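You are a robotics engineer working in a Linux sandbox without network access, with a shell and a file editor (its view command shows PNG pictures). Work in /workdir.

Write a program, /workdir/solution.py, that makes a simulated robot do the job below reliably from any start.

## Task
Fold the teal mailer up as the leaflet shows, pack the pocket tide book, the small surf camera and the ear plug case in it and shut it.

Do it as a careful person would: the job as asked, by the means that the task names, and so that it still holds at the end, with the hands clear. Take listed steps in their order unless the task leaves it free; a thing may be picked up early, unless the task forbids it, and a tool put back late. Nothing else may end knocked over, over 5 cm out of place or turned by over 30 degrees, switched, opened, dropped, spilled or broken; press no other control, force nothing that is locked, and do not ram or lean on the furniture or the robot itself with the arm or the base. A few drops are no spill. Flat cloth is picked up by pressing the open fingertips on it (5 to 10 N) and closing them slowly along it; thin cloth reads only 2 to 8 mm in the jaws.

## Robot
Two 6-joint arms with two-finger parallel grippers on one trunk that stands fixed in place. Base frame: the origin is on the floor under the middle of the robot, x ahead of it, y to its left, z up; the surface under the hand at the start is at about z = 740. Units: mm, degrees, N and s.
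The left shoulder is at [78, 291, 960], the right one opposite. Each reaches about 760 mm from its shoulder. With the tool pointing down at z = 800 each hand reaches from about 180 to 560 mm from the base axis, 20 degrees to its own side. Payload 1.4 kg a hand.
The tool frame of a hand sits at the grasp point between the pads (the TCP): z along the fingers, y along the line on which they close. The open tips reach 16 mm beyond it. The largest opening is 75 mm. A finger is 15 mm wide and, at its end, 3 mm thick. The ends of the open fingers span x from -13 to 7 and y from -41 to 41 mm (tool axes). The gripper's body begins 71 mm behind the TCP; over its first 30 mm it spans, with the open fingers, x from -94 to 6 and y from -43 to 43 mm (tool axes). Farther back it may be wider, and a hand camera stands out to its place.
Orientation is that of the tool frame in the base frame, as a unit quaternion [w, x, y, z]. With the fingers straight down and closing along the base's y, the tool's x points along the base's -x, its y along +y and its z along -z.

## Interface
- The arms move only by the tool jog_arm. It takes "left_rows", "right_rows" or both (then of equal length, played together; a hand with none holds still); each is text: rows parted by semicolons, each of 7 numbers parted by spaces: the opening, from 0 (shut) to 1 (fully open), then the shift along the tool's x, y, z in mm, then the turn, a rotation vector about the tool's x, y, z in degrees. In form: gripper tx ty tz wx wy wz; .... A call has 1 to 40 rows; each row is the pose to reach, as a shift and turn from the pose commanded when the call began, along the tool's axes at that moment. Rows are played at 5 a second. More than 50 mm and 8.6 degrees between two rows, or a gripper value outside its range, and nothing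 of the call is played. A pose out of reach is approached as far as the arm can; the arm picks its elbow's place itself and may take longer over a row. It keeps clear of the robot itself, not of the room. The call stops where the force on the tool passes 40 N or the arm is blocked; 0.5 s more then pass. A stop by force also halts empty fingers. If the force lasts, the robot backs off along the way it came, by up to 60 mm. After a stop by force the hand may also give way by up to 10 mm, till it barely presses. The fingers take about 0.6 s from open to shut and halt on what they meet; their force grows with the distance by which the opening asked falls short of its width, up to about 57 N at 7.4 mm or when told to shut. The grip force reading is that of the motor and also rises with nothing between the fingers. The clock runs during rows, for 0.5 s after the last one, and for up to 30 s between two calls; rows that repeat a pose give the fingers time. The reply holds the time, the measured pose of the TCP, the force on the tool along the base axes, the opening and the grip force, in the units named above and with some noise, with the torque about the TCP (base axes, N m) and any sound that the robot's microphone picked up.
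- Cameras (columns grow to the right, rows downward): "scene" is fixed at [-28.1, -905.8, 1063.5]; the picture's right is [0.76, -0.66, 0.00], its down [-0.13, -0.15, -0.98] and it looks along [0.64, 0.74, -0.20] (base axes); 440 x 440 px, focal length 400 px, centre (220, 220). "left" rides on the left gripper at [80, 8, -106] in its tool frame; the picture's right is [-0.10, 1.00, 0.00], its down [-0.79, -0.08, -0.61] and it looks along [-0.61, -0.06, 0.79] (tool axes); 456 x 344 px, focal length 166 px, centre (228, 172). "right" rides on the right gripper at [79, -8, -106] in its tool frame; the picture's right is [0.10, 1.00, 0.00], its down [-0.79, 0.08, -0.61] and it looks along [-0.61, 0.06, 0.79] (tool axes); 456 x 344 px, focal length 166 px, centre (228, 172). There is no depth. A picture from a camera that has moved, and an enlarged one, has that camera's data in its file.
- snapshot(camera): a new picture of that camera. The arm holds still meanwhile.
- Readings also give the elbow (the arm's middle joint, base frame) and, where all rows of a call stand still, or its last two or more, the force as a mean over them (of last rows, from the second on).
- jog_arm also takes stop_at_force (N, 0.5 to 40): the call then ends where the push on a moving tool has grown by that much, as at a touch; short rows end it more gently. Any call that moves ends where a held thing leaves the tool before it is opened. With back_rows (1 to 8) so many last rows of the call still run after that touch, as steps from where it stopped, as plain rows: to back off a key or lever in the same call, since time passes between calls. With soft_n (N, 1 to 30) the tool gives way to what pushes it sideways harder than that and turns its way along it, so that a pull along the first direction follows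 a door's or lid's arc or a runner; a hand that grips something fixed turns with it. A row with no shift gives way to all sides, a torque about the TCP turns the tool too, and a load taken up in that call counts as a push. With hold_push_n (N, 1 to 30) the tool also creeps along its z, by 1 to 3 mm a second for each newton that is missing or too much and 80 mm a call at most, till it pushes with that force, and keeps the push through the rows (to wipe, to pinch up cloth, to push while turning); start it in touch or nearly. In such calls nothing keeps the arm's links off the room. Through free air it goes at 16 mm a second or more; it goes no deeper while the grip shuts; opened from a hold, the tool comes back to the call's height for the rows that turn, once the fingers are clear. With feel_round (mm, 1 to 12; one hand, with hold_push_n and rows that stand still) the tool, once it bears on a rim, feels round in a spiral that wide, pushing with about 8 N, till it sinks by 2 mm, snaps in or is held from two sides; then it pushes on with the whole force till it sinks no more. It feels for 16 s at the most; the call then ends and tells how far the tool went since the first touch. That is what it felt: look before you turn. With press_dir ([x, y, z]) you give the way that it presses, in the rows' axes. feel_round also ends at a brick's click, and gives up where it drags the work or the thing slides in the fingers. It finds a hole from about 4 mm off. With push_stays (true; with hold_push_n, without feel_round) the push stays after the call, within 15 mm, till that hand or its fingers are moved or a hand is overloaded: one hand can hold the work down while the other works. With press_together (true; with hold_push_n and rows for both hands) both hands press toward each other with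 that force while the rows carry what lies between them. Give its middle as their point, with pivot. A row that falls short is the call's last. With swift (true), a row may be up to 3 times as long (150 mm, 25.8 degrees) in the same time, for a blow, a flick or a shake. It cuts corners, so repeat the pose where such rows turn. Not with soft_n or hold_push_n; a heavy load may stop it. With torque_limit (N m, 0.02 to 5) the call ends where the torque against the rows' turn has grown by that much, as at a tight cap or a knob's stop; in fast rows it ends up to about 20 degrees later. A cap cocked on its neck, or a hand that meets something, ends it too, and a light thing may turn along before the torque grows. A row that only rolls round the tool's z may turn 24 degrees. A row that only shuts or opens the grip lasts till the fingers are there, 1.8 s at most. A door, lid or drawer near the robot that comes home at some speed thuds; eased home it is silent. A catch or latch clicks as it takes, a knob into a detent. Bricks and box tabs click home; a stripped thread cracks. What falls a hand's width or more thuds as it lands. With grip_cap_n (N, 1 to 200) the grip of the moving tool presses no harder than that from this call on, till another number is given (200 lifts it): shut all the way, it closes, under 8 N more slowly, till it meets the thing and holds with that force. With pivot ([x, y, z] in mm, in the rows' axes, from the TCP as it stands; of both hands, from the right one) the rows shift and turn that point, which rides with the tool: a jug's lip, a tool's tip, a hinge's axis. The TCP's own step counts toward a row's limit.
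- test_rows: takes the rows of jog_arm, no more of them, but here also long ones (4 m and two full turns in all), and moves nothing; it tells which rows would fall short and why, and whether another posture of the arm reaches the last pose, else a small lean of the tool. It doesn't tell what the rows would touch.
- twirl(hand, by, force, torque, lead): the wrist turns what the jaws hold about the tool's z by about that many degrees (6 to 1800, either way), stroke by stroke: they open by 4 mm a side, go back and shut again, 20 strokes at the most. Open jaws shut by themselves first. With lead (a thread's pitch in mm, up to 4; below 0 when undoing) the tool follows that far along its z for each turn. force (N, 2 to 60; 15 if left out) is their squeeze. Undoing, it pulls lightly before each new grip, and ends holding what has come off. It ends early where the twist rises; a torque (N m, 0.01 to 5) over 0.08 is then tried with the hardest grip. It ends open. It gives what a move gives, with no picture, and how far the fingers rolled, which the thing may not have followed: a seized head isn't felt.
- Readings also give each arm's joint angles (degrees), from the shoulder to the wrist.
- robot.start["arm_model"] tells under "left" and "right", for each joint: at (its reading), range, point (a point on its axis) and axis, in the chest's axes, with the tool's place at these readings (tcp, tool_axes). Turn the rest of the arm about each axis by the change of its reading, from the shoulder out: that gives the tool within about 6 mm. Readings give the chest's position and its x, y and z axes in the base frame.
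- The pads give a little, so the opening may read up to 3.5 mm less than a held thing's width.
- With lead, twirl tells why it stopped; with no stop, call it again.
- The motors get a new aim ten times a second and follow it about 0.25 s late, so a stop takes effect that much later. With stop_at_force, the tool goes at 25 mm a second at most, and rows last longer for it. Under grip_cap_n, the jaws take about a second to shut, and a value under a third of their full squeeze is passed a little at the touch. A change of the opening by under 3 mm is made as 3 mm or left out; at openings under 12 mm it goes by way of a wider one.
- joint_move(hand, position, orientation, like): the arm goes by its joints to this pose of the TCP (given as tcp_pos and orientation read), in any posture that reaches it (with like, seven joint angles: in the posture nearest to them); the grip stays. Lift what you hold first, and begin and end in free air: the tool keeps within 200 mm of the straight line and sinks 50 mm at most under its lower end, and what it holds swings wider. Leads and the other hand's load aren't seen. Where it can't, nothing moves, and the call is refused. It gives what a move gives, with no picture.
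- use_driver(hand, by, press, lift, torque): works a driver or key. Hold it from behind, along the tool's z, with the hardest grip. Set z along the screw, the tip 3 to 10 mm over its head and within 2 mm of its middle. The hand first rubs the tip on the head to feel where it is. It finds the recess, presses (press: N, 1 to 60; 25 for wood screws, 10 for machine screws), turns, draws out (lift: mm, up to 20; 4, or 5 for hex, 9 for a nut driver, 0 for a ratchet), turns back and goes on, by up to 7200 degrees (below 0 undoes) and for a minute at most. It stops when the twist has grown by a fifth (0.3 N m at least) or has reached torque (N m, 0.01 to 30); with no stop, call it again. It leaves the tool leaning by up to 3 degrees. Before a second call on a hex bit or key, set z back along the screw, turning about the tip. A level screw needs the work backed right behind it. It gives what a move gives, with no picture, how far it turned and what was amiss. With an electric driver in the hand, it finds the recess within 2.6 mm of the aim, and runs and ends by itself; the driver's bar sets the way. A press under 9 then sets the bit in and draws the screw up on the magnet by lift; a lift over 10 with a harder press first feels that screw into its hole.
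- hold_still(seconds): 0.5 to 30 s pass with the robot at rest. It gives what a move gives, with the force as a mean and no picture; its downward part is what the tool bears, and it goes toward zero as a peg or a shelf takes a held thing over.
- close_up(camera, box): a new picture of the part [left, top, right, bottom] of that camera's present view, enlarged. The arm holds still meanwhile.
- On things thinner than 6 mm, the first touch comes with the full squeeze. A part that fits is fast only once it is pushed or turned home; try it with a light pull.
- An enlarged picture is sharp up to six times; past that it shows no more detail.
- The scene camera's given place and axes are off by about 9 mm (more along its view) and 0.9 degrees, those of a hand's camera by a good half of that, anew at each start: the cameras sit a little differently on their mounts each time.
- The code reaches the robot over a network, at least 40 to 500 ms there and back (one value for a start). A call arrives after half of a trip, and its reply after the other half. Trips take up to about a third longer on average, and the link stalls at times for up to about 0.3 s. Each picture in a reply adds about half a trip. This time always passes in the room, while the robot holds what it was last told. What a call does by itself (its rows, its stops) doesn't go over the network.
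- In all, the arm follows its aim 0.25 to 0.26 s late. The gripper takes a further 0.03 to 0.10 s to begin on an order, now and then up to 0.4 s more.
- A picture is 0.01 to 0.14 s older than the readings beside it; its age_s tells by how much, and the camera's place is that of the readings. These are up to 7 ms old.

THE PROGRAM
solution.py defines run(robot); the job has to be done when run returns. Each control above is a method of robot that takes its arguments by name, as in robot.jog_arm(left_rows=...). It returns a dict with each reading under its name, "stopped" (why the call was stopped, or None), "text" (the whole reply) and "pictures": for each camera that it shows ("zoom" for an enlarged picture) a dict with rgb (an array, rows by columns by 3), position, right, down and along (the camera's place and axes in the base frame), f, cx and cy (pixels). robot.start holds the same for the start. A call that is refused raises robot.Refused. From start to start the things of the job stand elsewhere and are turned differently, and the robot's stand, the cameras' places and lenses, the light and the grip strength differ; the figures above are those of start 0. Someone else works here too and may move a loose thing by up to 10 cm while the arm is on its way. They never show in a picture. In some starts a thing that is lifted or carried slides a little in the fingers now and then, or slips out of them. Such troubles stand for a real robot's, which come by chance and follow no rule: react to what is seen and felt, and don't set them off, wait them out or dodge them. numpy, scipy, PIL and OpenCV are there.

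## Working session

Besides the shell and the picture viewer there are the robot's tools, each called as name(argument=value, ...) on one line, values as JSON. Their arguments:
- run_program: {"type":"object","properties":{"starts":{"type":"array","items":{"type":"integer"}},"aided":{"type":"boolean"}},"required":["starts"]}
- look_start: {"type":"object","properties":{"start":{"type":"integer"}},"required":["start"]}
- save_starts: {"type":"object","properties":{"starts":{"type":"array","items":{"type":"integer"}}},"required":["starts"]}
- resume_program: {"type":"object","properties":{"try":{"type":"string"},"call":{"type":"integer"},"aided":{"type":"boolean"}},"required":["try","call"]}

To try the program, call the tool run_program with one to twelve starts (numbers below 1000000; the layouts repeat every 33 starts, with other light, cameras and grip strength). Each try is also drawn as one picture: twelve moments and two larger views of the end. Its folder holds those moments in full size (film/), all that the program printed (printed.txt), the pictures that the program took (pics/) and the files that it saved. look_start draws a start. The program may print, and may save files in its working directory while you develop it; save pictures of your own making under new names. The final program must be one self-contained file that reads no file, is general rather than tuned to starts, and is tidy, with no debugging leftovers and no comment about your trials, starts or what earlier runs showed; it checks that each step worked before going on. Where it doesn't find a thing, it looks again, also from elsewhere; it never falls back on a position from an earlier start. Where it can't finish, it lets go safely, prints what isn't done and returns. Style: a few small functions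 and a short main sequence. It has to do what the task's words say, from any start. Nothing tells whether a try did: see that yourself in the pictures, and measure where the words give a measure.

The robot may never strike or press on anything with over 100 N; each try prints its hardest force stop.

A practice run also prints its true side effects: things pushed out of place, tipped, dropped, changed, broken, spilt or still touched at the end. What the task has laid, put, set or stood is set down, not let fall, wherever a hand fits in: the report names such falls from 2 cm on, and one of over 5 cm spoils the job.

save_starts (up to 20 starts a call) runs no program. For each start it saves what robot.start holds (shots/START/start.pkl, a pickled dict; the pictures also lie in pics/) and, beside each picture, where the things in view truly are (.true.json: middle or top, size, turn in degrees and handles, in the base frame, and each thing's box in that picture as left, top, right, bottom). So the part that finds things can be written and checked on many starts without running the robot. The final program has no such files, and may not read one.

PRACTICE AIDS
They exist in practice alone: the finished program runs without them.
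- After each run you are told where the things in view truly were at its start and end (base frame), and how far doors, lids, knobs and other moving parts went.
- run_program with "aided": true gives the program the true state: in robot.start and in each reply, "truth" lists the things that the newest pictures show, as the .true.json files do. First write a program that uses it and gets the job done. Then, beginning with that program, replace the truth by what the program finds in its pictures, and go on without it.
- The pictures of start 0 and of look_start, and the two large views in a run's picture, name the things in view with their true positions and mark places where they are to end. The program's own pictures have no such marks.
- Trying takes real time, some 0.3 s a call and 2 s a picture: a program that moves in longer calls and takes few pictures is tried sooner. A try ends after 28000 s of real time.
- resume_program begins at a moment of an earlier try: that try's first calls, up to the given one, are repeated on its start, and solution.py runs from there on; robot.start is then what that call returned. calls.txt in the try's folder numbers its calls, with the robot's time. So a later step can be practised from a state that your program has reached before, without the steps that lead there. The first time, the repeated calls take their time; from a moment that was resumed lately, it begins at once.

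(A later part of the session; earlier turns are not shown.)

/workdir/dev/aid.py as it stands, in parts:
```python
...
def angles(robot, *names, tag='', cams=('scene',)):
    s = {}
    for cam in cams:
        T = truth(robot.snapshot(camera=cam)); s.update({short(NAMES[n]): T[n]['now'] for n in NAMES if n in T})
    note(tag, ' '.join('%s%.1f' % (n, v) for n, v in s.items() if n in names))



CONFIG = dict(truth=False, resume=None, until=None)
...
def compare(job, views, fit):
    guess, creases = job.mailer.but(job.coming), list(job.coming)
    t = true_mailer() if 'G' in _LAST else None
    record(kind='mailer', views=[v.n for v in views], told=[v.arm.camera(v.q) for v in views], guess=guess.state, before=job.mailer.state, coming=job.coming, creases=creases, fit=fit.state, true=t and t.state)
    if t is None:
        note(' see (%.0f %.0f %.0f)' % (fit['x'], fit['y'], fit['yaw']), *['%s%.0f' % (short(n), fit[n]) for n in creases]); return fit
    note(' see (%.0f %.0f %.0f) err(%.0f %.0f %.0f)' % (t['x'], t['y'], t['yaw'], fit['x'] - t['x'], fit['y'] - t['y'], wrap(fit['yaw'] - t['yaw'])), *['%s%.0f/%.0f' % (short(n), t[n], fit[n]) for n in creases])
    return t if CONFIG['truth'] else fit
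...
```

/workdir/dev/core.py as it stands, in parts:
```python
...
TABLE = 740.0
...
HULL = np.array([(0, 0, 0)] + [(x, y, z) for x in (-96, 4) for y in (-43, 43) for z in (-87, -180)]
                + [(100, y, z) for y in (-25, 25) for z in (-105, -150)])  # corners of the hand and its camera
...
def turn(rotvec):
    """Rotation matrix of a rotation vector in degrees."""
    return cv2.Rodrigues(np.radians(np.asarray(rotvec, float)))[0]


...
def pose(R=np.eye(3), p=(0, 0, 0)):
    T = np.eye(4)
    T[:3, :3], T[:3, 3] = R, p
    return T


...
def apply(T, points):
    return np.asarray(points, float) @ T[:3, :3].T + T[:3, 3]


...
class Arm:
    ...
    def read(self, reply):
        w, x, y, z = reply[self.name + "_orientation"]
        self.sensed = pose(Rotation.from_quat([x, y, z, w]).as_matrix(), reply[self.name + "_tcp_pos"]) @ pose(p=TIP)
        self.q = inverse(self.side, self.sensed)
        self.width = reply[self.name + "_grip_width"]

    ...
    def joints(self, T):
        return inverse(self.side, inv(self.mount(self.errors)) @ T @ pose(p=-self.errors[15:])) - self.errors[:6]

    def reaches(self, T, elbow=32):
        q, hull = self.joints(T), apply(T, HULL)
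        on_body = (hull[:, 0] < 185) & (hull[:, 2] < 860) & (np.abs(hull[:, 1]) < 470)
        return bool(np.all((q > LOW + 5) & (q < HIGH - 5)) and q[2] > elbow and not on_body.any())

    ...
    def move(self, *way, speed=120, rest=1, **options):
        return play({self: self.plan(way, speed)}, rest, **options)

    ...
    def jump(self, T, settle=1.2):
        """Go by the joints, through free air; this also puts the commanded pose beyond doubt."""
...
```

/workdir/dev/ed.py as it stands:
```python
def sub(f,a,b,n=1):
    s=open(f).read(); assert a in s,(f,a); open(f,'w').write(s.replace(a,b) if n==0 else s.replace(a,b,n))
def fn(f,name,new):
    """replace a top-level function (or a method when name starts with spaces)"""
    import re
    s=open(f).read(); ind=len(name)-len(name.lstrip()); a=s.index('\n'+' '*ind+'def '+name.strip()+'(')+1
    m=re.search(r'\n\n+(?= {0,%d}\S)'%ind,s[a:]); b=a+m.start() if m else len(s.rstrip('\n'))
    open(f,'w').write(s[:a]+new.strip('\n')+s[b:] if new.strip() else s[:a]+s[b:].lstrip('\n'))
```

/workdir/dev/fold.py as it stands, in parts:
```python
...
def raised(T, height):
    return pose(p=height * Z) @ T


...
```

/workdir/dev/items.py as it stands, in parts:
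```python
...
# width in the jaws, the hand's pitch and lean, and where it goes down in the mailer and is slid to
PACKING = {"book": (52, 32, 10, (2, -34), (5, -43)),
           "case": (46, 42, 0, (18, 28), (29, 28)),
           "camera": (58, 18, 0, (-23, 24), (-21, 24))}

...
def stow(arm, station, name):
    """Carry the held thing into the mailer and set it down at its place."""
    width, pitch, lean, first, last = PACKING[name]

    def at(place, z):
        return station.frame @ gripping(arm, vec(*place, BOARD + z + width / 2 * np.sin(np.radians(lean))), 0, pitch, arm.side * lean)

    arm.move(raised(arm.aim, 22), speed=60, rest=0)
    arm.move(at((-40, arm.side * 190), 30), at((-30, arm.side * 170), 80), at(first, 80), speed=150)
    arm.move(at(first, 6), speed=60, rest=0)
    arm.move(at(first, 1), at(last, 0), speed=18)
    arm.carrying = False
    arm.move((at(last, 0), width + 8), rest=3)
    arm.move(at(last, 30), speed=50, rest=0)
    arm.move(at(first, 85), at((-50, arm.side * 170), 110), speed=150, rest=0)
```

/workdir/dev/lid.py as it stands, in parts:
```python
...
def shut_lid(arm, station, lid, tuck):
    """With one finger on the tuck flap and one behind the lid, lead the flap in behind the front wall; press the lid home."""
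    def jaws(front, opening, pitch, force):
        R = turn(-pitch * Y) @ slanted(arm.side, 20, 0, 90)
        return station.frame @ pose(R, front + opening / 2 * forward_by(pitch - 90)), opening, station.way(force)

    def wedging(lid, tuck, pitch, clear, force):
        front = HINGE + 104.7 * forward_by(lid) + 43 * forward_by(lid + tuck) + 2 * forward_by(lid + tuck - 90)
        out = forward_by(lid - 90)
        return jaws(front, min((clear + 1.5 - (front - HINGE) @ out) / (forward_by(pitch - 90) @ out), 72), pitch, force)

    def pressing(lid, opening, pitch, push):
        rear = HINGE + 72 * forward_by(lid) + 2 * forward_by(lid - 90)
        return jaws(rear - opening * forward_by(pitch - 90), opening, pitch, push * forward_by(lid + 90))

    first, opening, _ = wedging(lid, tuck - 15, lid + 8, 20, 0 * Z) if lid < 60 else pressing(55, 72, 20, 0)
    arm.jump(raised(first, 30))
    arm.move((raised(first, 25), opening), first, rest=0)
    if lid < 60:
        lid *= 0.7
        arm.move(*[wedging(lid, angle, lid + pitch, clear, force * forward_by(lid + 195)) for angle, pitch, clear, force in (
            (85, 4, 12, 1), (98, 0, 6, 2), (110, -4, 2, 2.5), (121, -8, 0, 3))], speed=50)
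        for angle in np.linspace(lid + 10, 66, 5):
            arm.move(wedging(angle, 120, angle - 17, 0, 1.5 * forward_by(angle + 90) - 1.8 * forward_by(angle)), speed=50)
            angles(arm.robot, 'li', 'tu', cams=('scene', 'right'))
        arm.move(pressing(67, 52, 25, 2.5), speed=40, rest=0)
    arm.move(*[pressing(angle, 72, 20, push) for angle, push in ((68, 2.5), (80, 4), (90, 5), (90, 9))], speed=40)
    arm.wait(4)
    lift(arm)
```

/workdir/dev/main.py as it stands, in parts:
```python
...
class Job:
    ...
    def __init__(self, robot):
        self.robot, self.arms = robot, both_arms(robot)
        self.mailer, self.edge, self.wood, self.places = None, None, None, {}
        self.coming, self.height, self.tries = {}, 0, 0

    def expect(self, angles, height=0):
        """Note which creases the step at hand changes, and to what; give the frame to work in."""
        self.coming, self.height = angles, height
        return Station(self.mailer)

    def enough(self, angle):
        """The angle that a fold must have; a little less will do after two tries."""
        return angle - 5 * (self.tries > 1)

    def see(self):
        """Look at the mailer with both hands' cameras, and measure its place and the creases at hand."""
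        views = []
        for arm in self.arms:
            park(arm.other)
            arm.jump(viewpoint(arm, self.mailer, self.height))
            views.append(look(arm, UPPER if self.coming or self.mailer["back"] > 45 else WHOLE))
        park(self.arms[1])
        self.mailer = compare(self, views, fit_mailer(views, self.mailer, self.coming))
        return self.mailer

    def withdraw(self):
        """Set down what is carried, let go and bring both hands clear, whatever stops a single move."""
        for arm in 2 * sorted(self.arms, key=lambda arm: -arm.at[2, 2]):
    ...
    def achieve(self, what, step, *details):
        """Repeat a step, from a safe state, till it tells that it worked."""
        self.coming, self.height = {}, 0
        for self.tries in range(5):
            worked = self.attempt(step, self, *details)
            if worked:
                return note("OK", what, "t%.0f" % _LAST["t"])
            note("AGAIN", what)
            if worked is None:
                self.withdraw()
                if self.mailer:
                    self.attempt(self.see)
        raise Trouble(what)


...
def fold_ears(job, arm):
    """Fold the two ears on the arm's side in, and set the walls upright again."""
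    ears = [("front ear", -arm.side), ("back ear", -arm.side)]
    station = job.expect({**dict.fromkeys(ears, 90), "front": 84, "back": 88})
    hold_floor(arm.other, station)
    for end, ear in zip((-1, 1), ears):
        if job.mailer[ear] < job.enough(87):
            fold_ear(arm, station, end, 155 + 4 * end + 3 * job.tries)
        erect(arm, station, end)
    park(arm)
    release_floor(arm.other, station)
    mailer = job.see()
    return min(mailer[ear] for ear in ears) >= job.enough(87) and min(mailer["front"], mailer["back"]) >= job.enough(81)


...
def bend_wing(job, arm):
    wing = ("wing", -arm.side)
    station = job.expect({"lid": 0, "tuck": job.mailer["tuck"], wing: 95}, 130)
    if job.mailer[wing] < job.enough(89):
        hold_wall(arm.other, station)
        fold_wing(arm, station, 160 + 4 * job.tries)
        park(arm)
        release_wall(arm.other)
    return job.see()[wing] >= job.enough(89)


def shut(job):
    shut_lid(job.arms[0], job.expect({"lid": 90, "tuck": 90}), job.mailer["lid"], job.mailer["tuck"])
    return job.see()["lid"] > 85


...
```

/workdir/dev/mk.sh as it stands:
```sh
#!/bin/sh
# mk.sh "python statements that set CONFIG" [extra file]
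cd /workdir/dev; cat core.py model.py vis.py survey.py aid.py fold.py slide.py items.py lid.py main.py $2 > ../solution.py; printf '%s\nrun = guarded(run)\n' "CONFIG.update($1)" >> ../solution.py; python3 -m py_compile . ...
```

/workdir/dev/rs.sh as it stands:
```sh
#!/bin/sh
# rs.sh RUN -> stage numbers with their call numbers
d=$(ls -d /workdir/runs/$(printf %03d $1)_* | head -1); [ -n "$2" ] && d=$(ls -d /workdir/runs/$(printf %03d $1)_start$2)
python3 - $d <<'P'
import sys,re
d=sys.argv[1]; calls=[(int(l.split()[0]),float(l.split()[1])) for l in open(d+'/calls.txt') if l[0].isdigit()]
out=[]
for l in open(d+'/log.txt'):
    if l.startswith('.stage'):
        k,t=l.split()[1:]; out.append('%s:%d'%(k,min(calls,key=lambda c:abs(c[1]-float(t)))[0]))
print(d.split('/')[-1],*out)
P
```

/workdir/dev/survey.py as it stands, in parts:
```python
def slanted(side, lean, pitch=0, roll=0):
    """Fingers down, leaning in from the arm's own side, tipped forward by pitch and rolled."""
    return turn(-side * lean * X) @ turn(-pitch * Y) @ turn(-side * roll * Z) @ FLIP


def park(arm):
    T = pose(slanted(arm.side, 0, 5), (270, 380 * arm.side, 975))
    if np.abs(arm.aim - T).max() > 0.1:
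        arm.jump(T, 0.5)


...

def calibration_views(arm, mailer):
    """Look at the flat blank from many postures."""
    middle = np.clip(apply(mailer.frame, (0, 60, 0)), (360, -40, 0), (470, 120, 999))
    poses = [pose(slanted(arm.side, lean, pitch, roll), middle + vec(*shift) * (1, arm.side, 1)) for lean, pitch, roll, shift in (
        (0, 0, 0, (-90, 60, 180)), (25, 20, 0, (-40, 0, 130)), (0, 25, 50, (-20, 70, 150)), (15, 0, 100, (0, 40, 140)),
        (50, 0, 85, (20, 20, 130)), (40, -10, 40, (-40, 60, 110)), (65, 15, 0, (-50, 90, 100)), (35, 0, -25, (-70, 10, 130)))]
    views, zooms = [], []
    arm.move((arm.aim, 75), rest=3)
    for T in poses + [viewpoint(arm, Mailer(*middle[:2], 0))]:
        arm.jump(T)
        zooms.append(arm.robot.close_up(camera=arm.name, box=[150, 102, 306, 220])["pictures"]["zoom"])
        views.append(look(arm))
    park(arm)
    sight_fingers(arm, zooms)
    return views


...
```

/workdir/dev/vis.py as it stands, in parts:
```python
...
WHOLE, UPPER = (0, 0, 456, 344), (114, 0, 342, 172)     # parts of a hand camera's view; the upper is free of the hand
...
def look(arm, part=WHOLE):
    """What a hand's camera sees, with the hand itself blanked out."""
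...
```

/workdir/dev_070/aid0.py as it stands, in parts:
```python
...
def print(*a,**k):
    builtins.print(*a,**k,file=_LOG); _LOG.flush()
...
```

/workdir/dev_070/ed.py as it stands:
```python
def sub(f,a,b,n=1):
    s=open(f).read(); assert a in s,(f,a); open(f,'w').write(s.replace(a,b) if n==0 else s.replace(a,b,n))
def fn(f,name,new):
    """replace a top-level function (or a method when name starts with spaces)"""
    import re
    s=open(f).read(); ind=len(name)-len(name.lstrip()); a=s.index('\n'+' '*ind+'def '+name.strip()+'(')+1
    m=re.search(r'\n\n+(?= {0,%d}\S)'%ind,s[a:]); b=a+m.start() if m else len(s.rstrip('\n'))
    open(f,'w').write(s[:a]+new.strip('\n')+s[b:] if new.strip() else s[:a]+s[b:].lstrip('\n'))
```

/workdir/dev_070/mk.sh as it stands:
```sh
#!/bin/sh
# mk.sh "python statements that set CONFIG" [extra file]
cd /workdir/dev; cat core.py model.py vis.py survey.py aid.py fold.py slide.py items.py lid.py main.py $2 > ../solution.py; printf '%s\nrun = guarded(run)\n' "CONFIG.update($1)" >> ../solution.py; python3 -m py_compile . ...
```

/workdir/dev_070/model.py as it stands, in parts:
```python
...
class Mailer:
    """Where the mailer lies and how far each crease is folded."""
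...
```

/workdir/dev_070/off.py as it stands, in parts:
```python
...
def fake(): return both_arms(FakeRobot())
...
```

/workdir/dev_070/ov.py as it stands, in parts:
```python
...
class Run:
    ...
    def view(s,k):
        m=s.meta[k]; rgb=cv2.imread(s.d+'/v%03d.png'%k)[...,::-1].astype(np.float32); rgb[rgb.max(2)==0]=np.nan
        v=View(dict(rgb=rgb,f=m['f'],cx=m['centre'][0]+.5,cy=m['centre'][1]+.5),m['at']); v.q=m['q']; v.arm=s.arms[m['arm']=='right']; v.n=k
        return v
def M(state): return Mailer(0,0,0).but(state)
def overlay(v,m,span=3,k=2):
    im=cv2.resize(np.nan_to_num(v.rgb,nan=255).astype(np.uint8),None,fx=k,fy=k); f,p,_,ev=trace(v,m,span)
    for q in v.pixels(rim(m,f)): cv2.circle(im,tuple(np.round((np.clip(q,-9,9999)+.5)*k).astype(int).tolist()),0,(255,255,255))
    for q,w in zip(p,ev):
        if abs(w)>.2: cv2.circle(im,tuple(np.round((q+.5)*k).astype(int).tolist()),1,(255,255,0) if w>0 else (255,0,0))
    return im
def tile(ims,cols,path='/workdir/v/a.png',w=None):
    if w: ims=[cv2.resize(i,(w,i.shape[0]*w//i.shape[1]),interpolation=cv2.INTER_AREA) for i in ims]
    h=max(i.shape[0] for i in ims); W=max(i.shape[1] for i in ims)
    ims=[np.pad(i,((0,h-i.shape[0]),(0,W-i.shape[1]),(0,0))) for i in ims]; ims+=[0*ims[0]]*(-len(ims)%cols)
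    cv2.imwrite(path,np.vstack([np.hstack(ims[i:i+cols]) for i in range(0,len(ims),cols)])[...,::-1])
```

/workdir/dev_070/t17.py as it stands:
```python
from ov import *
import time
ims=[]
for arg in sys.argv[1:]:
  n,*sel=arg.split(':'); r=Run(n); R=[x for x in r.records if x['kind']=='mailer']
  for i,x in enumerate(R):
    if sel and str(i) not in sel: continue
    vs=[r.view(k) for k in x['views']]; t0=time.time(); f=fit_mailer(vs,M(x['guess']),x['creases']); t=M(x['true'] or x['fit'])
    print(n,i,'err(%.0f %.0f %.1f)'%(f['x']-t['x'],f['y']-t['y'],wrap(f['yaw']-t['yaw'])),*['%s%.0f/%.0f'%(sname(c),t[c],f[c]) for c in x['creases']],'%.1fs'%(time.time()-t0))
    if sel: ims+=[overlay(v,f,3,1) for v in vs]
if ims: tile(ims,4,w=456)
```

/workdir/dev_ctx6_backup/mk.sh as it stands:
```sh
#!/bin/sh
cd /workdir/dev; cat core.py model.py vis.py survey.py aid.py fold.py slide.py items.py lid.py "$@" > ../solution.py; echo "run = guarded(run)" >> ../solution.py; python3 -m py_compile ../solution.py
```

```bash
cd /workdir/dev; cat ov.py t16.py t17.py; grep -h "in box" ../runs/08[5]*/log.txt ../runs/079*/log.txt ../runs/070*/log.txt | tr '\n' ';' | sed 's/  in box//g' | cut -c1-900; echo; grep -E "see|AGAIN" ../runs/085_start16/log.txt | tail -12
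```

```text
"""offline views from a run"""
from off import *
import off, pickle, json, glob, os
def keep(*a): pass
off.keep=keep
def rundir(n): return sorted(glob.glob('/workdir/runs/%03d_*'%int(n)))[0] if str(n).isdigit() else '/workdir/runs/'+n
class Run:
    def __init__(s,n):
        s.d=rundir(n); s.meta,s.records=pickle.load(open(s.d+'/data.pkl','rb'))
        s.arms=fake()
        if os.path.exists(s.d+'/stage01.pkl'):
            st=pickle.load(open(s.d+'/stage01.pkl','rb')); s.st=st
            for a,c in zip(s.arms,st['cal']): a.errors,a.lens=np.r_[c[0],0,0,0][:18],c[1]
    def view(s,k):
        m=s.meta[k]; rgb=cv2.imread(s.d+'/v%03d.png'%k)[...,::-1].astype(np.float32); rgb[rgb.max(2)==0]=np.nan
        v=View(dict(rgb=rgb,f=m['f'],cx=m['centre'][0]+.5,cy=m['centre'][1]+.5),m['at']); v.q=m['q']; v.arm=s.arms[m['arm']=='right']; v.n=k
        return v
def M(state): return Mailer(0,0,0).but(state)
def overlay(v,m,span=3,k=2):
    im=cv2.resize(np.nan_to_num(v.rgb,nan=255).astype(np.uint8),None,fx=k,fy=k); f,p,_,ev=trace(v,m,span)
    for q in v.pixels(rim(m,f)): cv2.circle(im,tuple(np.round((np.clip(q,-9,9999)+.5)*k).astype(int).tolist()),0,(255,255,255))
    for q,w in zip(p,ev):
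        if abs(w)>.2: cv2.circle(im,tuple(np.round((q+.5)*k).astype(int).tolist()),1,(255,255,0) if w>0 else (255,0,0))
    return im
def tile(ims,cols,path='/workdir/v/a.png',w=None):
    if w: ims=[cv2.resize(i,(w,i.shape[0]*w//i.shape[1]),interpolation=cv2.INTER_AREA) for i in ims]
    h=max(i.shape[0] for i in ims); W=max(i.shape[1] for i in ims)
    ims=[np.pad(i,((0,h-i.shape[0]),(0,W-i.shape[1]),(0,0))) for i in ims]; ims+=[0*ims[0]]*(-len(ims)%cols)
    cv2.imwrite(path,np.vstack([np.hstack(ims[i:i+cols]) for i in range(0,len(ims),cols)])[...,::-1])
from ov import *
r=Run(sys.argv[1]); R=[x for x in r.records if x['kind']=='mailer']; ims=[]
for i in map(int,sys.argv[2:]):
    x=R[i]; print(i,x['creases'],x['views'])
    for k in x['views']: ims.append(overlay(r.view(k),M(x['true']),3,1))
tile(ims,4,w=456)
from ov import *
import time
from multiprocessing import Pool
def one(a):
    n,i,show=a; r=Run(n); R=[x for x in r.records if x['kind']=='mailer']; x=R[i]
    vs=[r.view(k) for k in x['views']]; t0=time.time(); g=M(x['guess'])
    before=M(x['before']) if 'before' in x else g.but({c:R[i-1]['fit'][c] for c in x['creases']})
    f=fit_mailer(vs,before,{c:g[c] for c in x['creases']}); t=M(x['true'] or x['fit'])
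    e=[f['x']-t['x'],f['y']-t['y']]; bad=max(np.abs(e))>5 or any(abs(t[c]-f[c])>7 and t[c]!=0 for c in x['creases'] if c[0] not in('top','inner')) or any(f[c]>8 and t[c]<2 for c in x['creases'])
    return (bad or show,' '.join([n,str(i),'err(%.0f %.0f %.1f)'%(*e,wrap(f['yaw']-t['yaw'])),*['%s%.0f/%.0f'%(sname(c),t[c],f[c]) for c in x['creases']],'%.1fs'%(time.time()-t0)]),[overlay(v,f,3,1) for v in vs] if show else [])
jobs=[]
for arg in sys.argv[1:]:
    n,*sel=arg.split(':'); R=[x for x in Run(n).records if x['kind']=='mailer']
    jobs+=[(n,i,bool(sel)) for i in range(len(R)) if not sel or str(i) in sel]
out=Pool(2).map(one,jobs); print(*[s for b,s,_ in out if b],len(out),sep='\n'); ims=[i for o in out for i in o[2]]
if ims: tile(ims,4,w=400)
 [  5.3 -37.8  11. ] 177.0 0; [23.7 26.3 12. ] -9.0 0; [-24.1  20.8  15. ] -94.0 0; [ -2. -39.  11.] 1.0 0; [24.5 26.4 12. ] -58.0 0; [-27.4  25.5  15. ] 90.0 0; [  3.4 -37.1  11. ] 1.0 0; [21. 25. 12.] -45.0 0; [-25.  22.  15.] 90.0 0; [  1.1 -36.   11. ] 175.0 0; [16.3 26.8 12. ] -128.0 0; [-26.4  21.4  15. ] 81.0 0; [ -2. -37.  11.] -178.0 0; [26. 25. 12.] -58.0 0; [-29.  25.  15.] 89.0 0; [ -0.9 -40.1  11. ] 178.0 0; [21.8 24.2 12. ] 138.0 0; [-26.9  16.6  15. ] -93.0 0;

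AGAIN folding the left ears
 see (444 89 -96) err(2 -1 0) Lfe92/90 Lbe89/89 fr82/81 ba87/87
 see (444 89 -96) err(2 -2 0) Rfe90/91 Rbe90/90 fr82/76 ba87/86
AGAIN folding the right ears
 see (444 89 -96) err(2 -2 0) Rfe90/91 Rbe90/90 fr82/76 ba87/86
AGAIN folding the right ears
 see (445 89 -96) err(1 -2 0) Rfe90/91 Rbe90/90 fr82/75 ba87/86
AGAIN folding the right ears
 see (445 89 -96) err(1 -2 0) Rfe90/91 Rbe90/89 fr82/75 ba87/86
AGAIN folding the right ears
 see (445 89 -96) err(1 -2 0) Rfe90/91 Rbe89/90 fr82/75 ba87/86
AGAIN folding the right ears
```

```bash
cd /workdir/dev; python3 - <<'E'
from ov import *
r=Run('085_start16'); R=[x for x in r.records if x['kind']=='mailer']; x=R[-1]; ims=[]
for k in x['views']: ims.append(overlay(r.view(k),M(x['true']),3,1))
r=Run('088_start3'); R=[x for x in r.records if x['kind']=='mailer']; x=R[-1]
for k in x['views']: ims.append(overlay(r.view(k),M(x['true']),3,1))
tile(ims,4,w=400)
E
```

```text
(no output)
```

View /workdir/v/a.png

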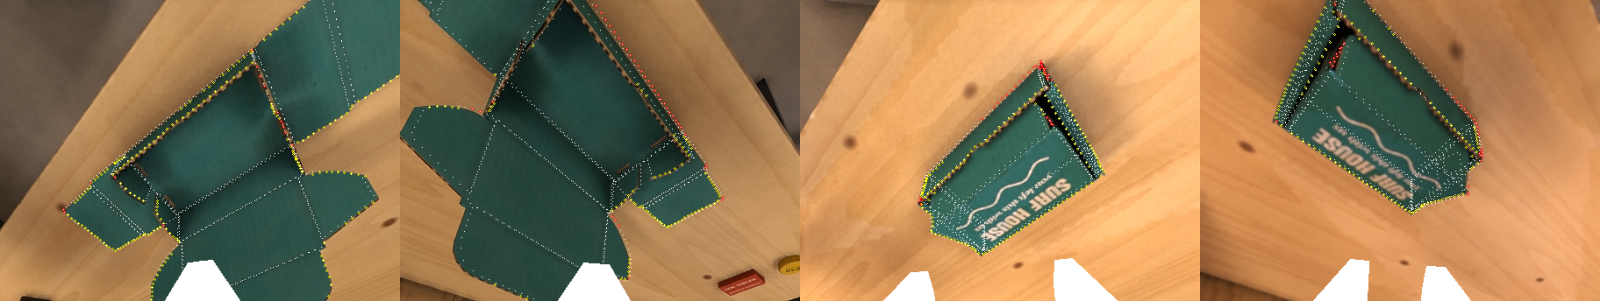

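```bash
cd /workdir/dev; python3 - <<'E'
from ed import *
sub('survey.py','def calibration_views','''def side_point(arm, mailer):
    """A pose from which the camera looks at the mailer from the side, low over the table."""
    return pose(slanted(arm.side, 75, 0, 90), (mailer["x"] - 15, mailer["y"] + 195 * arm.side, TABLE + 135))


def calibration_views''')
sub('main.py','''    def see(self):''','''    def see(self, from_side=False):''')
sub('main.py','''            views.append(look(arm, UPPER if self.coming or self.mailer["back"] > 45 else WHOLE))
''','''            views.append(look(arm, UPPER if self.coming or self.mailer["back"] > 45 else WHOLE))
            if from_side:
                arm.jump(raised(side_point(arm, self.mailer), 80), 0.5)
                arm.move(side_point(arm, self.mailer), rest=5)
                profiles.append(look(arm, UPPER))
                arm.move(raised(arm.aim, 80), rest=0)
''')
sub('main.py','''        views = []
        for arm in self.arms:
            park(arm.other)''','''        views, profiles = [], []
        for arm in self.arms:
            park(arm.other)''')
sub('main.py','compare(self, views, fit_mailer','compare(self, views + profiles, fit_mailer')
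sub('items.py','''PACKING = {"book": (52, 32, 10, (2, -34), (5, -43)),
           "case": (46, 42, 0, (18, 28), (29, 28)),
           "camera": (58, 18, 0, (-23, 24), (-21, 24))}''','''PACKING = {"book": (52, 32, 10, (2, -34), (5, -40)),
           "case": (46, 42, 0, (18, 30), (30, 30)),
           "camera": (58, 19, -5, (-22, 28), (-18, 28))}''')
sub('items.py','''    arm.move(at(first, 6), speed=60, rest=0)
    arm.move(at(first, 1), at(last, 0), speed=18)''','''    arm.move(at(first, 8), speed=60, rest=0)
    arm.move(at(last, 6), at(last, 0), speed=18)''')
sub('items.py','width / 2 * np.sin(np.radians(lean))','width / 2 * np.sin(np.radians(abs(lean)))')
sub('main.py','160 + 4 * job.tries)','156 + 5 * job.tries)')
sub('main.py','job.enough(89)','job.enough(86)',0)
E
cat > e32.py <<'E'
def steps(job):
    def look_only(job):
        job.expect(COMING); job.see(True); return True
    for k in range(CONFIG['resume'][1]): yield None
    yield 'x', look_only
E
(cat e32.py; echo 'COMING={"lid":90,"tuck":90}') > /tmp/e.py; ./mk.sh 'resume=("088_start3",21)' /tmp/e.py; tail -3 ../runs/088_start3/calls.txt; ./rs.sh 85 16
```

```text
960 1951.9 s close_up
961 1954.0 s joint_move
962 1955.4 s hold_still
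085_start16 1:102 2:102 3:118 4:134 5:235 6:264 7:297 8:326 9:344 10:458
```

resume_program(try="088_start3", call=962, aided=true)

```text
start 3: the program ran to its end; ended at 2174 s after 139 calls; force stops 0; side effects: none; picture: runs/089_start3/film.png
truly, at the start (base frame, mm): teal mailer middle [395.0, 125.0, 741.0], turned -108.0 degrees; pocket tide book middle [588.0, 416.0, 748.0], turned 66.0 degrees; teal mailer inside top [399.0, 124.0, 743.0], turned -108.0 degrees; small surf camera middle [556.0, -96.0, 752.0], turned 126.0 degrees; ear plug case middle [589.0, 275.0, 749.0], turned -17.0 degrees; teal mailer right front ear middle [281.0, 45.0, 741.0], turned to -0.0 degrees (shut 90.0, open 0.0); teal mailer right wall top middle [347.0, -25.0, 741.0], turned to 0.0 degrees (shut 90.0, open 0.0); teal mailer right inner wall middle [337.0, -57.0, 741.0], turned to 0.0 degrees (shut 90.0, open 0.0); teal mailer right outer wall middle [358.0, 9.0, 741.0], turned to -0.0 degrees (shut 90.0, open 0.0); teal mailer left front ear middle [348.0, 257.0, 741.0], turned to -0.0 degrees (shut 90.0, open 0.0); teal mailer right back ear middle [441.0, -6.0, 741.0], turned to 0.0 degrees (shut 90.0, open 0.0); teal mailer front wall middle [314.0, 151.0, 741.0], turned to 0.0 degrees (shut 90.0, open 0.0); teal mailer left outer wall middle [432.0, 242.0, 741.0], turned to -0.0 degrees (shut 90.0, open 0.0); teal mailer left wall top middle [442.0, 275.0, 741.0], turned to 0.0 degrees (shut 90.0, open 0.0); teal mailer left inner wall middle [453.0, 308.0, 741.0], turned to 0.0 degrees (shut 90.0, open 0.0); teal mailer back wall middle [477.0, 99.0, 741.0], turned to -0.0 degrees (shut 90.0, open 0.0)
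truly, at the end (base frame, mm): teal mailer middle [460.0, 88.0, 741.0], turned -90.0 degrees; pocket tide book middle [465.0, 42.0, 751.0], turned 4.0 degrees; teal mailer inside top [464.0, 88.0, 743.0], turned -90.0 degrees; small surf camera middle [434.0, 110.0, 755.0], turned 90.0 degrees; ear plug case middle [481.0, 113.0, 752.0], turned -46.0 degrees; teal mailer left wall top middle [460.0, 175.0, 805.0], turned to 88.4 degrees (shut 90.0, open 0.0); teal mailer left lid wing middle [456.0, 164.0, 807.0], turned to 97.3 degrees (shut 90.0, open 0.0); teal mailer left outer wall middle [460.0, 179.0, 773.0], turned to 89.6 degrees (shut 90.0, open 0.0); teal mailer left inner wall middle [460.0, 171.0, 774.0], turned to 90.9 degrees (shut 90.0, open 0.0); teal mailer tuck flap middle [414.0, 88.0, 823.0], turned to 104.3 degrees (shut 90.0, open 0.0); teal mailer front wall middle [405.0, 88.0, 773.0], turned to 89.4 degrees (shut 90.0, open 0.0); teal mailer lid middle [466.0, 88.0, 827.0], turned to 64.1 degrees (shut 90.0, open 0.0); teal mailer back wall middle [514.0, 87.0, 773.0], turned to 90.0 degrees (shut 90.0, open 0.0)
truly, parts that move: teal mailer right front ear turns from 90 (shut) to 0 (open) degrees: -0 at the start, -0 to 89.5 on the way, 89.5 at the end; teal mailer right wall top turns from 90 (shut) to 0 (open) degrees: 0 at the start, 0 to 91.1 on the way, 89.7 at the end; teal mailer right inner wall turns from 90 (shut) to 0 (open) degrees: 0 at the start, 0 to 90 on the way, 89.7 at the end; teal mailer right outer wall turns from 90 (shut) to 0 (open) degrees: -0 at the start, -0 to 89.7 on the way, 89.6 at the end; teal mailer left front ear turns from 90 (shut) to 0 (open) degrees: -0 at the start, -0 to 89.5 on the way, 89.5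 at the end; teal mailer right back ear turns from 90 (shut) to 0 (open) degrees: 0 at the start, 0 to 0 on the way, 0 at the end; teal mailer front wall turns from 90 (shut) to 0 (open) degrees: 0 at the start, 0 to 89.6 on the way, 89.4 at the end; teal mailer left outer wall turns from 90 (shut) to 0 (open) degrees: -0 at the start, -0 to 89.6 on the way, 89.6 at the end
Not done: x, and the steps after it.
```

```bash
cd /workdir/dev; (cat e32.py; echo 'COMING={("front ear",1):90,("back ear",1):90,"front":84,"back":88}') > /tmp/e.py; ./mk.sh 'resume=("085_start16",10)' /tmp/e.py; tail -2 ../runs/085_start16/calls.txt; grep -E "see|TROU" ../runs/089*/log.txt
```

```text
628 1138.1 s joint_move
629 1139.2 s hold_still
TROUBLE look_only the left hand cannot reach [447. 276. 955.]
 see (468 82 -91) err(0 -0 -0) li64/104 tu104/126
TROUBLE look_only the left hand cannot reach [453. 276. 955.]
 see (468 82 -91) err(0 -0 -0) li64/105 tu104/126
TROUBLE look_only the left hand cannot reach [453. 276. 955.]
 see (468 82 -91) err(0 -0 -0) li64/105 tu104/126
TROUBLE look_only the left hand cannot reach [453. 276. 955.]
 see (468 82 -91) err(0 -1 -0) li64/105 tu104/126
TROUBLE look_only the left hand cannot reach [453. 276. 955.]
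 see (468 82 -91) err(0 -1 -0) li64/105 tu104/126
```

```bash
cd /workdir/dev; python3 - <<'E'
exec(open('off.py').read())
L,R=fake()
for lean,pitch,yaw in ((75,0,0),(70,0,15),(70,0,20),(65,0,0),(60,0,0),(55,0,0)):
  for arm in (L,R):
    out=[]
    for mx,my in ((430,95),(470,60),(470,110),(510,85)):
      for z in (135,215):
        T=pose(turn(arm.side*yaw*Z)@slanted(arm.side,lean,pitch,90),(mx-15,my+195*arm.side,TABLE+z))
        out.append('#' if arm.reaches(T) else '.')
    print(lean,yaw,arm.name,''.join(out),arm.joints(T).round())
E
```

```text
75 0 left ........ [ -18.   68.   27.  134.   24. -142.]
75 0 right ######## [  3.  36.  81.  51.  15. -77.]
70 15 left ..##..## [-18.  37.  76.  76.  20. -99.]
70 15 right ######## [  6.  20. 105.  10.  29. -42.]
70 20 left ######## [-18.  29.  87.  59.  20. -85.]
70 20 right ######## [  7.  17. 111.   1.  33. -34.]
65 0 left ........ [ -16.   57.   40.  114.   29. -124.]
65 0 right ######## [  6.  35.  76.  57.  26. -76.]
60 0 left ........ [ -15.   53.   44.  108.   33. -118.]
60 0 right ######## [  7.  35.  73.  60.  31. -76.]
55 0 left ..#..... [ -13.   49.   46.  103.   37. -112.]
55 0 right ######## [  9.  35.  70.  63.  36. -75.]
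```

```bash
cd /workdir/dev; python3 - <<'E'
from ed import *
sub('survey.py','''pose(slanted(arm.side, 75, 0, 90), (mailer["x"] - 15, mailer["y"] + 195 * arm.side, TABLE + 135))''','''pose(turn(24 * arm.side * Z) @ slanted(arm.side, 70, 0, 90), (mailer["x"] - 5, mailer["y"] + 190 * arm.side, TABLE + 130))''')
exec(open('off.py').read())
L,R=fake()
for arm in (L,R):
    print([[arm.reaches(raised(side_point(arm,Mailer(mx,my,-90)),z)) for z in (0,80)] for mx,my in ((420,95),(470,60),(470,120),(510,85),(540,95))], apply(side_point(arm,Mailer(440,95,-90)),HULL).min(0))
E
(cat e32.py; echo 'COMING={("front ear",1):90,("back ear",1):90,"front":84,"back":88}') > /tmp/e.py; ./mk.sh 'resume=("085_start16",10)' /tmp/e.py
```

```text
[[True, True], [True, True], [True, True], [True, True], [True, True]] [326.4 285.  811.9]
[[True, True], [True, True], [True, True], [True, True], [True, True]] [ 326.4 -268.3  811.9]
```

resume_program(try="085_start16", call=629, aided=true)

```text
start 16: the program ran to its end; ended at 1167 s after 22 calls; force stops 0; side effects: none; picture: runs/090_start16/film.png
truly, at the start (base frame, mm): teal mailer middle [479.0, 114.0, 741.0], turned -151.0 degrees; pocket tide book middle [622.0, 322.0, 748.0], turned 131.0 degrees; teal mailer inside top [481.0, 111.0, 743.0], turned -151.0 degrees; small surf camera middle [451.0, -395.0, 752.0], turned -149.0 degrees; ear plug case middle [510.0, 353.0, 749.0], turned -17.0 degrees; teal mailer right inner wall middle [311.0, 22.0, 741.0], turned to -0.0 degrees (shut 90.0, open 0.0); teal mailer right wall top middle [341.0, 39.0, 741.0], turned to -0.0 degrees (shut 90.0, open 0.0); teal mailer right outer wall middle [372.0, 55.0, 741.0], turned to -0.0 degrees (shut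 90.0, open 0.0); teal mailer right back ear middle [422.0, -13.0, 741.0], turned to 0.0 degrees (shut 90.0, open 0.0); teal mailer right lid wing middle [470.0, -84.0, 741.0], turned to 0.0 degrees (shut 90.0, open 0.0); teal mailer right front ear middle [341.0, 135.0, 741.0], turned to -0.0 degrees (shut 90.0, open 0.0); teal mailer back wall middle [520.0, 39.0, 741.0], turned to -0.0 degrees (shut 90.0, open 0.0); teal mailer lid middle [560.0, -35.0, 741.0], turned to -0.0 degrees (shut 90.0, open 0.0); teal mailer front wall middle [438.0, 189.0, 741.0], turned to 0.0 degrees (shut 90.0, open 0.0); teal mailer tuck flap middle [599.0, -105.0, 741.0], turned to -0.0 degrees (shut 90.0, open 0.0)
truly, at the end (base frame, mm): teal mailer middle [448.0, 75.0, 741.0], turned -97.0 degrees; pocket tide book middle [525.0, 544.0, 748.0], turned 179.0 degrees; teal mailer inside top [452.0, 74.0, 743.0], turned -97.0 degrees; small surf camera middle [451.0, -395.0, 752.0], turned -149.0 degrees; ear plug case middle [426.0, 548.0, 749.0], turned -27.0 degrees; teal mailer left inner wall middle [471.0, 265.0, 742.0], turned to -0.1 degrees (shut 90.0, open 0.0); teal mailer left front ear middle [425.0, 165.0, 775.0], turned to 91.5 degrees (shut 90.0, open 0.0); teal mailer left lid wing middle [520.0, 169.0, 857.0], turned to 1.2 degrees (shut 90.0, open 0.0); teal mailer left outer wall middle [463.0, 196.0, 742.0], turned to 0.0 degrees (shut 90.0, open 0.0); teal mailer left back ear middle [490.0, 158.0, 773.0], turned to 89.1 degrees (shut 90.0, open 0.0); teal mailer front wall middle [391.0, 81.0, 772.0], turned to 82.3 degrees (shut 90.0, open 0.0); teal mailer tuck flap middle [514.0, 67.0, 937.0], turned to 0.4 degrees (shut 90.0, open 0.0); teal mailer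 lid middle [508.0, 67.0, 857.0], turned to -1.4 degrees (shut 90.0, open 0.0); teal mailer right inner wall middle [426.0, -116.0, 742.0], turned to -0.1 degrees (shut 90.0, open 0.0); teal mailer right wall top middle [430.0, -82.0, 742.0], turned to 0.3 degrees (shut 90.0, open 0.0); teal mailer back wall middle [503.0, 68.0, 773.0], turned to 87.4 degrees (shut 90.0, open 0.0)
truly, parts that move: teal mailer right inner wall turns from 90 (shut) to 0 (open) degrees: -0 at the start, -0.1 to -0 on the way, -0.1 at the end; teal mailer right wall top turns from 90 (shut) to 0 (open) degrees: -0 at the start, -0 to 1 on the way, 0.3 at the end; teal mailer right outer wall turns from 90 (shut) to 0 (open) degrees: -0 at the start, -0 to 2.1 on the way, 0 at the end; teal mailer right back ear turns from 90 (shut) to 0 (open) degrees: 0 at the start, -29.7 to 150.9 on the way, 89.4 at the end; teal mailer right lid wing turns from 90 (shut) to 0 (open) degrees: 0 at the start, 0 to 0.9 on the way, 0.8 at the end; teal mailer right front ear turns from 90 (shut) to 0 (open) degrees: -0 at the start, -6.4 to 152.4 on the way, 90.2 at the end; teal mailer back wall turns from 90 (shut) to 0 (open) degrees: -0 at the start, -0.1 to 147.5 on the way, 87.4 at the end; teal mailer lid turns from 90 (shut) to 0 (open) degrees: -0 at the start, -2.5 to 12.4 on the way, -1.4 at the end
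```

```bash
cd /workdir/dev; (cat e32.py; echo 'COMING={"lid":90,"tuck":90}') > /tmp/e.py; ./mk.sh 'resume=("088_start3",21)' /tmp/e.py; grep -E "see|TROU" ../runs/090*/log.txt
```

```text
 see (445 89 -96) err(1 -2 0) Rfe90/91 Rbe89/89 fr82/76 ba87/86
```

resume_program(try="088_start3", call=962, aided=true)

```text
start 3: the program ran to its end; ended at 1989 s after 22 calls; force stops 0; side effects: none; picture: runs/091_start3/film.png
truly, at the start (base frame, mm): teal mailer middle [395.0, 125.0, 741.0], turned -108.0 degrees; pocket tide book middle [588.0, 416.0, 748.0], turned 66.0 degrees; teal mailer inside top [399.0, 124.0, 743.0], turned -108.0 degrees; small surf camera middle [556.0, -96.0, 752.0], turned 126.0 degrees; ear plug case middle [589.0, 275.0, 749.0], turned -17.0 degrees; teal mailer right front ear middle [281.0, 45.0, 741.0], turned to -0.0 degrees (shut 90.0, open 0.0); teal mailer right wall top middle [347.0, -25.0, 741.0], turned to 0.0 degrees (shut 90.0, open 0.0); teal mailer right inner wall middle [337.0, -57.0, 741.0], turned to 0.0 degrees (shut 90.0, open 0.0); teal mailer right outer wall middle [358.0, 9.0, 741.0], turned to -0.0 degrees (shut 90.0, open 0.0); teal mailer left front ear middle [348.0, 257.0, 741.0], turned to -0.0 degrees (shut 90.0, open 0.0); teal mailer right back ear middle [441.0, -6.0, 741.0], turned to 0.0 degrees (shut 90.0, open 0.0); teal mailer front wall middle [314.0, 151.0, 741.0], turned to 0.0 degrees (shut 90.0, open 0.0); teal mailer left outer wall middle [432.0, 242.0, 741.0], turned to -0.0 degrees (shut 90.0, open 0.0); teal mailer left wall top middle [442.0, 275.0, 741.0], turned to 0.0 degrees (shut 90.0, open 0.0); teal mailer left inner wall middle [453.0, 308.0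, 741.0], turned to 0.0 degrees (shut 90.0, open 0.0); teal mailer back wall middle [477.0, 99.0, 741.0], turned to -0.0 degrees (shut 90.0, open 0.0)
truly, at the end (base frame, mm): teal mailer middle [460.0, 88.0, 741.0], turned -90.0 degrees; ear plug case middle [481.0, 113.0, 752.0], turned -46.0 degrees; teal mailer left wall top middle [460.0, 175.0, 805.0], turned to 88.4 degrees (shut 90.0, open 0.0); teal mailer left lid wing middle [456.0, 164.0, 807.0], turned to 97.3 degrees (shut 90.0, open 0.0); teal mailer left outer wall middle [460.0, 179.0, 773.0], turned to 89.6 degrees (shut 90.0, open 0.0); teal mailer tuck flap middle [414.0, 88.0, 823.0], turned to 104.3 degrees (shut 90.0, open 0.0); teal mailer front wall middle [405.0, 88.0, 773.0], turned to 89.4 degrees (shut 90.0, open 0.0); teal mailer lid middle [466.0, 88.0, 827.0], turned to 64.1 degrees (shut 90.0, open 0.0)
truly, parts that move: teal mailer right front ear turns from 90 (shut) to 0 (open) degrees: -0 at the start, -0 to 89.5 on the way, 89.5 at the end; teal mailer right wall top turns from 90 (shut) to 0 (open) degrees: 0 at the start, 0 to 89.7 on the way, 89.7 at the end; teal mailer right inner wall turns from 90 (shut) to 0 (open) degrees: 0 at the start, 0 to 89.7 on the way, 89.7 at the end; teal mailer right outer wall turns from 90 (shut) to 0 (open) degrees: -0 at the start, -0 to 89.6 on the way, 89.6 at the end; teal mailer left front ear turns from 90 (shut) to 0 (open) degrees: -0 at the start, -0 to 89.5 on the way, 89.5 at the end; teal mailer right back ear turns from 90 (shut) to 0 (open) degrees: 0 at the start, 0 to 0 on the way, 0 at the end; teal mailer front wall turns from 90 (shut) to 0 (open) degrees: 0 at the start, 0 to 89.4 on the way, 89.4 at the end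; teal mailer left outer wall turns from 90 (shut) to 0 (open) degrees: -0 at the start, -0 to 89.6 on the way, 89.6 at the end
```

```bash
cd /workdir/dev; python3 - <<'E'
from ov import *
ims=[]
for n in (90,91):
  r=Run(n); x=[x for x in r.records if x['kind']=='mailer'][-1]
  for k in x['views'][2:]: ims.append(overlay(r.view(k),M(x['true']),3,1))
tile(ims,4,w=456)
E
```

```text
(no output)
```

View /workdir/v/a.png

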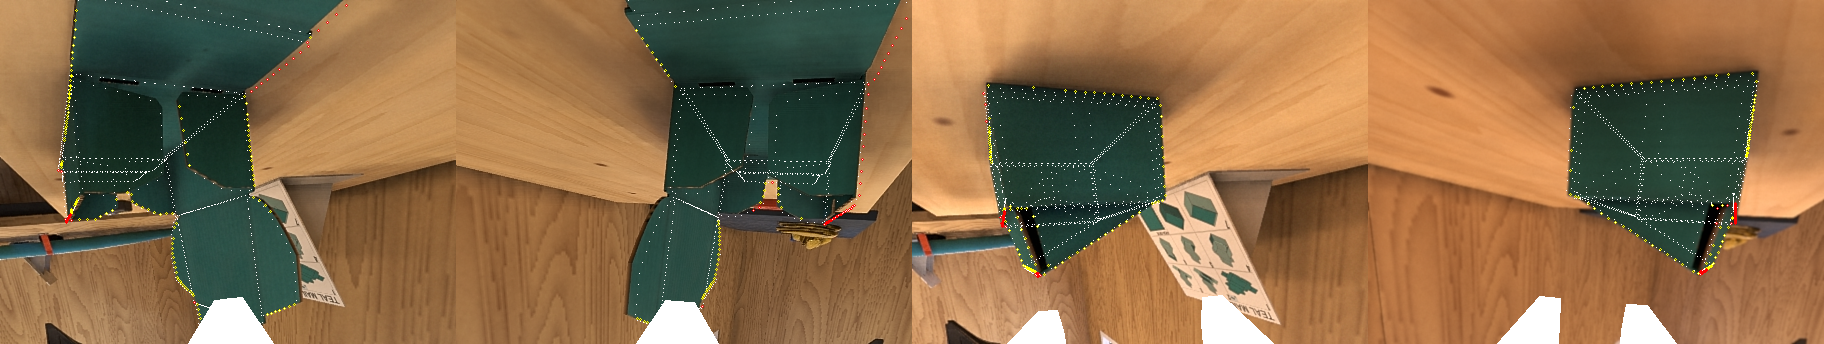

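```bash
cd /workdir/dev; python3 t17.py 90:0 91:0
```

```text
90 0 err(2 -1 0.5) Rfe90/91 Rbe89/89 fr82/82 ba87/87 11.4s
91 0 err(0 -0 -0.5) li64/66 tu104/107 7.9s
2
```

```bash
cd /workdir/dev; python3 - <<'E'
from ed import *
sub('main.py','''    def expect(self, angles, height=0):
        """Note which creases the step at hand changes, and to what; give the frame to work in."""
        self.coming, self.height = angles, height''','''    def expect(self, angles, height=0, from_side=False):
        """Note which creases the step at hand changes, to what, and how to look at them; give the frame to work in."""
        self.coming, self.height, self.from_side = angles, height, from_side''')
sub('main.py','self.coming, self.height, self.tries = {}, 0, 0','self.coming, self.height, self.from_side, self.tries = {}, 0, False, 0')
sub('main.py','        self.coming, self.height = {}, 0\n','        self.coming, self.height, self.from_side = {}, 0, False\n')
sub('main.py','def see(self, from_side=False)','def see(self)')
sub('main.py','            if from_side:','            if self.from_side:')
sub('main.py','views, profiles = [], []','views = []')
sub('main.py','profiles.append','views.append')
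sub('main.py','views + profiles','views')
sub('main.py','"front": 84, "back": 88})','"front": 84, "back": 88}, from_side=True)')
sub('main.py','job.expect({"lid": 90, "tuck": 90})','job.expect({"lid": 90, "tuck": 90}, from_side=True)')
sub('main.py','["lid"] > 85','["lid"] > 86')
sub('lid.py',"            angles(arm.robot, 'li', 'tu', cams=('scene', 'right'))\n","")
E
grep -l "TROUBLE \(pack\|set_aside\)" ../runs/*/log.txt; grep -B3 -h "TROUBLE \(pack\|set_aside\)" ../runs/*/log.txt | cut -c1-210 | head -50; cat sm.py
```

```text
../runs/078_start0/log.txt
../runs/078_start14/log.txt
../runs/079_start0/log.txt
  err [-2.9  1.1] -10
.t131 l[431.4 227.3 763.2] e[-1.5 -0.8 -0.8] F[-0. -0.  2.] w75
.t134 l[432.4 228.7 743.9] e[-0.4  0.7 -0.1] F[-1.  1.  3.] w0
TROUBLE set_aside the case was not between the jaws
--
.t85 r[ 374.8 -246.1  746.8] e[-2.  -1.3  2.8] F[-3. -3.  6.] w58
.t86 r[ 372.1 -247.   749.9] e[-4.6 -2.3 -4.1] F[-1.  0. -3.] w58
.t89 r[ 341.6 -340.7  774.3] e[0. 0. 0.] F[-2. -0. -0.] w0 |stopped in row 9 (right hand): the held thing left the tool; the commanded pose is now the measured one
TROUBLE set_aside stopped in row 9 (right hand): the held thing left the tool; the commanded pose is now the measured one
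--
.t1146 l[409.7 561.2 747.6] e[1.4 2.7 3.4] F[-2. -2.  4.] w51
.t1147 l[407.8 558.9 751.9] e[-0.5  0.4 -2.4] F[ 1.  2. -3.] w51
.t1148 l[406.2 557.1 772.9] e[-2.1 -1.4 -3.3] F[-1.  0. -3.] w51
TROUBLE pack the left hand cannot reach [ 41. -43. 782.]
--
.t1211 l[410.3 562.8 747.3] e[0.8 1.6 3.1] F[-1.  0.  3.] w51
.t1212 l[407.8 560.7 751.2] e[-1.7 -0.5 -3. ] F[ 0.  1. -2.] w51
.t1213 l[407.9 560.1 773.5] e[-1.6 -1.2 -2.7] F[ 2.  3. -4.] w51
TROUBLE pack the left hand cannot reach [  67. -106.  782.]
--
.t1276 l[411.5 564.5 747.7] e[-0.   1.3  3.5] F[-2. -1.  4.] w51
.t1277 l[410.9 563.3 752.7] e[-0.6  0.  -1.5] F[ 2.  1. -3.] w51
.t1278 l[409.5 561.2 773.4] e[-2.  -2.  -2.9] F[ 2.  2. -3.] w51
TROUBLE pack the left hand cannot reach [  67. -106.  782.]
--
.t1340 l[414.  568.3 747.4] e[1.6 3.  3.2] F[-3. -0.  4.] w51
.t1341 l[412.9 567.  754.3] e[0.5 1.6 0. ] F[ 2.  3. -3.] w51
.t1342 l[409.9 564.3 773.6] e[-2.6 -1.1 -2.6] F[ 0.  1. -2.] w51
TROUBLE pack the left hand cannot reach [  67. -106.  782.]
--
.t1405 l[414.2 570.3 747.1] e[1.1 2.7 2.8] F[-4. -2.  4.] w51
.t1406 l[411.9 568.  751.3] e[-1.2  0.3 -2.9] F[ 0.  2. -2.] w51
.t1408 l[411.7 566.7 772.6] e[-1.4 -0.9 -3.6] F[ 0.  0. -3.] w51
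TROUBLE pack the left hand cannot reach [  67. -106.  782.]
"""sm.py first [last]: what went wrong in these runs"""
import sys,re,glob
a=int(sys.argv[1]); b=int(sys.argv[2]) if len(sys.argv)>2 else 999
for d in sorted(glob.glob('/workdir/runs/*')):
    n=int(d.split('/')[-1][:3])
    if not a<=n<=b: continue
    try: L=[l.rstrip() for l in open(d+'/log.txt') if not l.startswith('.')]
    except OSError: continue
    out=[];touch=[];last='';box=[];see='';ok='';prev=''
    for l in L:
        l=re.sub(r'\s+',' ',re.sub(r'\.\d*(?=[\] ]|$)','',l) if not l.startswith('  touch') else l).replace('[ ','[').replace(' ]',']').strip()
        if l.startswith('touch'):
            if l.split()[2] in ('-3.0','-5.0'): touch.append((l.split()[1][0],float(l.split()[3])))
        elif l.startswith('see'):
            see=l; m=re.search(r'err\((\S+) (\S+) (\S+)\)',l)
            bad=[p for p in re.findall(r'([A-Za-z]+)(-?\d+)/(-?\d+)',l) if abs(int(p[1])-int(p[2]))>7 and not (p[0][1:]=='o' and int(p[1])==0)]
            if m and (max(abs(int(m[1])),abs(int(m[2])))>5 or bad): out.append('  ?'+l+' after '+ok[:25])
        elif l.startswith('err'):
            v=list(map(int,re.findall(r'-?\d+',l)))
            if max(map(abs,v[:2]))>9: out.append('  ?item '+l+' after '+ok[:25])
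        elif l.startswith('in box'): box.append(l[7:])
        elif l.startswith('OK'): ok=l[3:]
        elif l.startswith('AGAIN'): (out.append('  '+l+' | '+see) if not prev.startswith('TROUBLE') else 0)
        elif l.startswith(('TROUBLE','NOTE')): out.append('  '+l.replace(', approached as far as the arm can','').replace('the force on the tool passed its limit at','')[:135])
        elif l.startswith('edge'): last=l
        elif 'Error' in l: out.append('  '+l[:150])
        prev=l
    tz=' '.join('%s%.0f..%.0f'%(s,min(v),max(v)) for s in 'lr' for v in [[z for a_,z in touch if a_==s]] if v)
    print(d.split('/')[-1],'->',ok,'|',tz,'|',' ; '.join(box)); print(*out,sep='\n') if out else None
```

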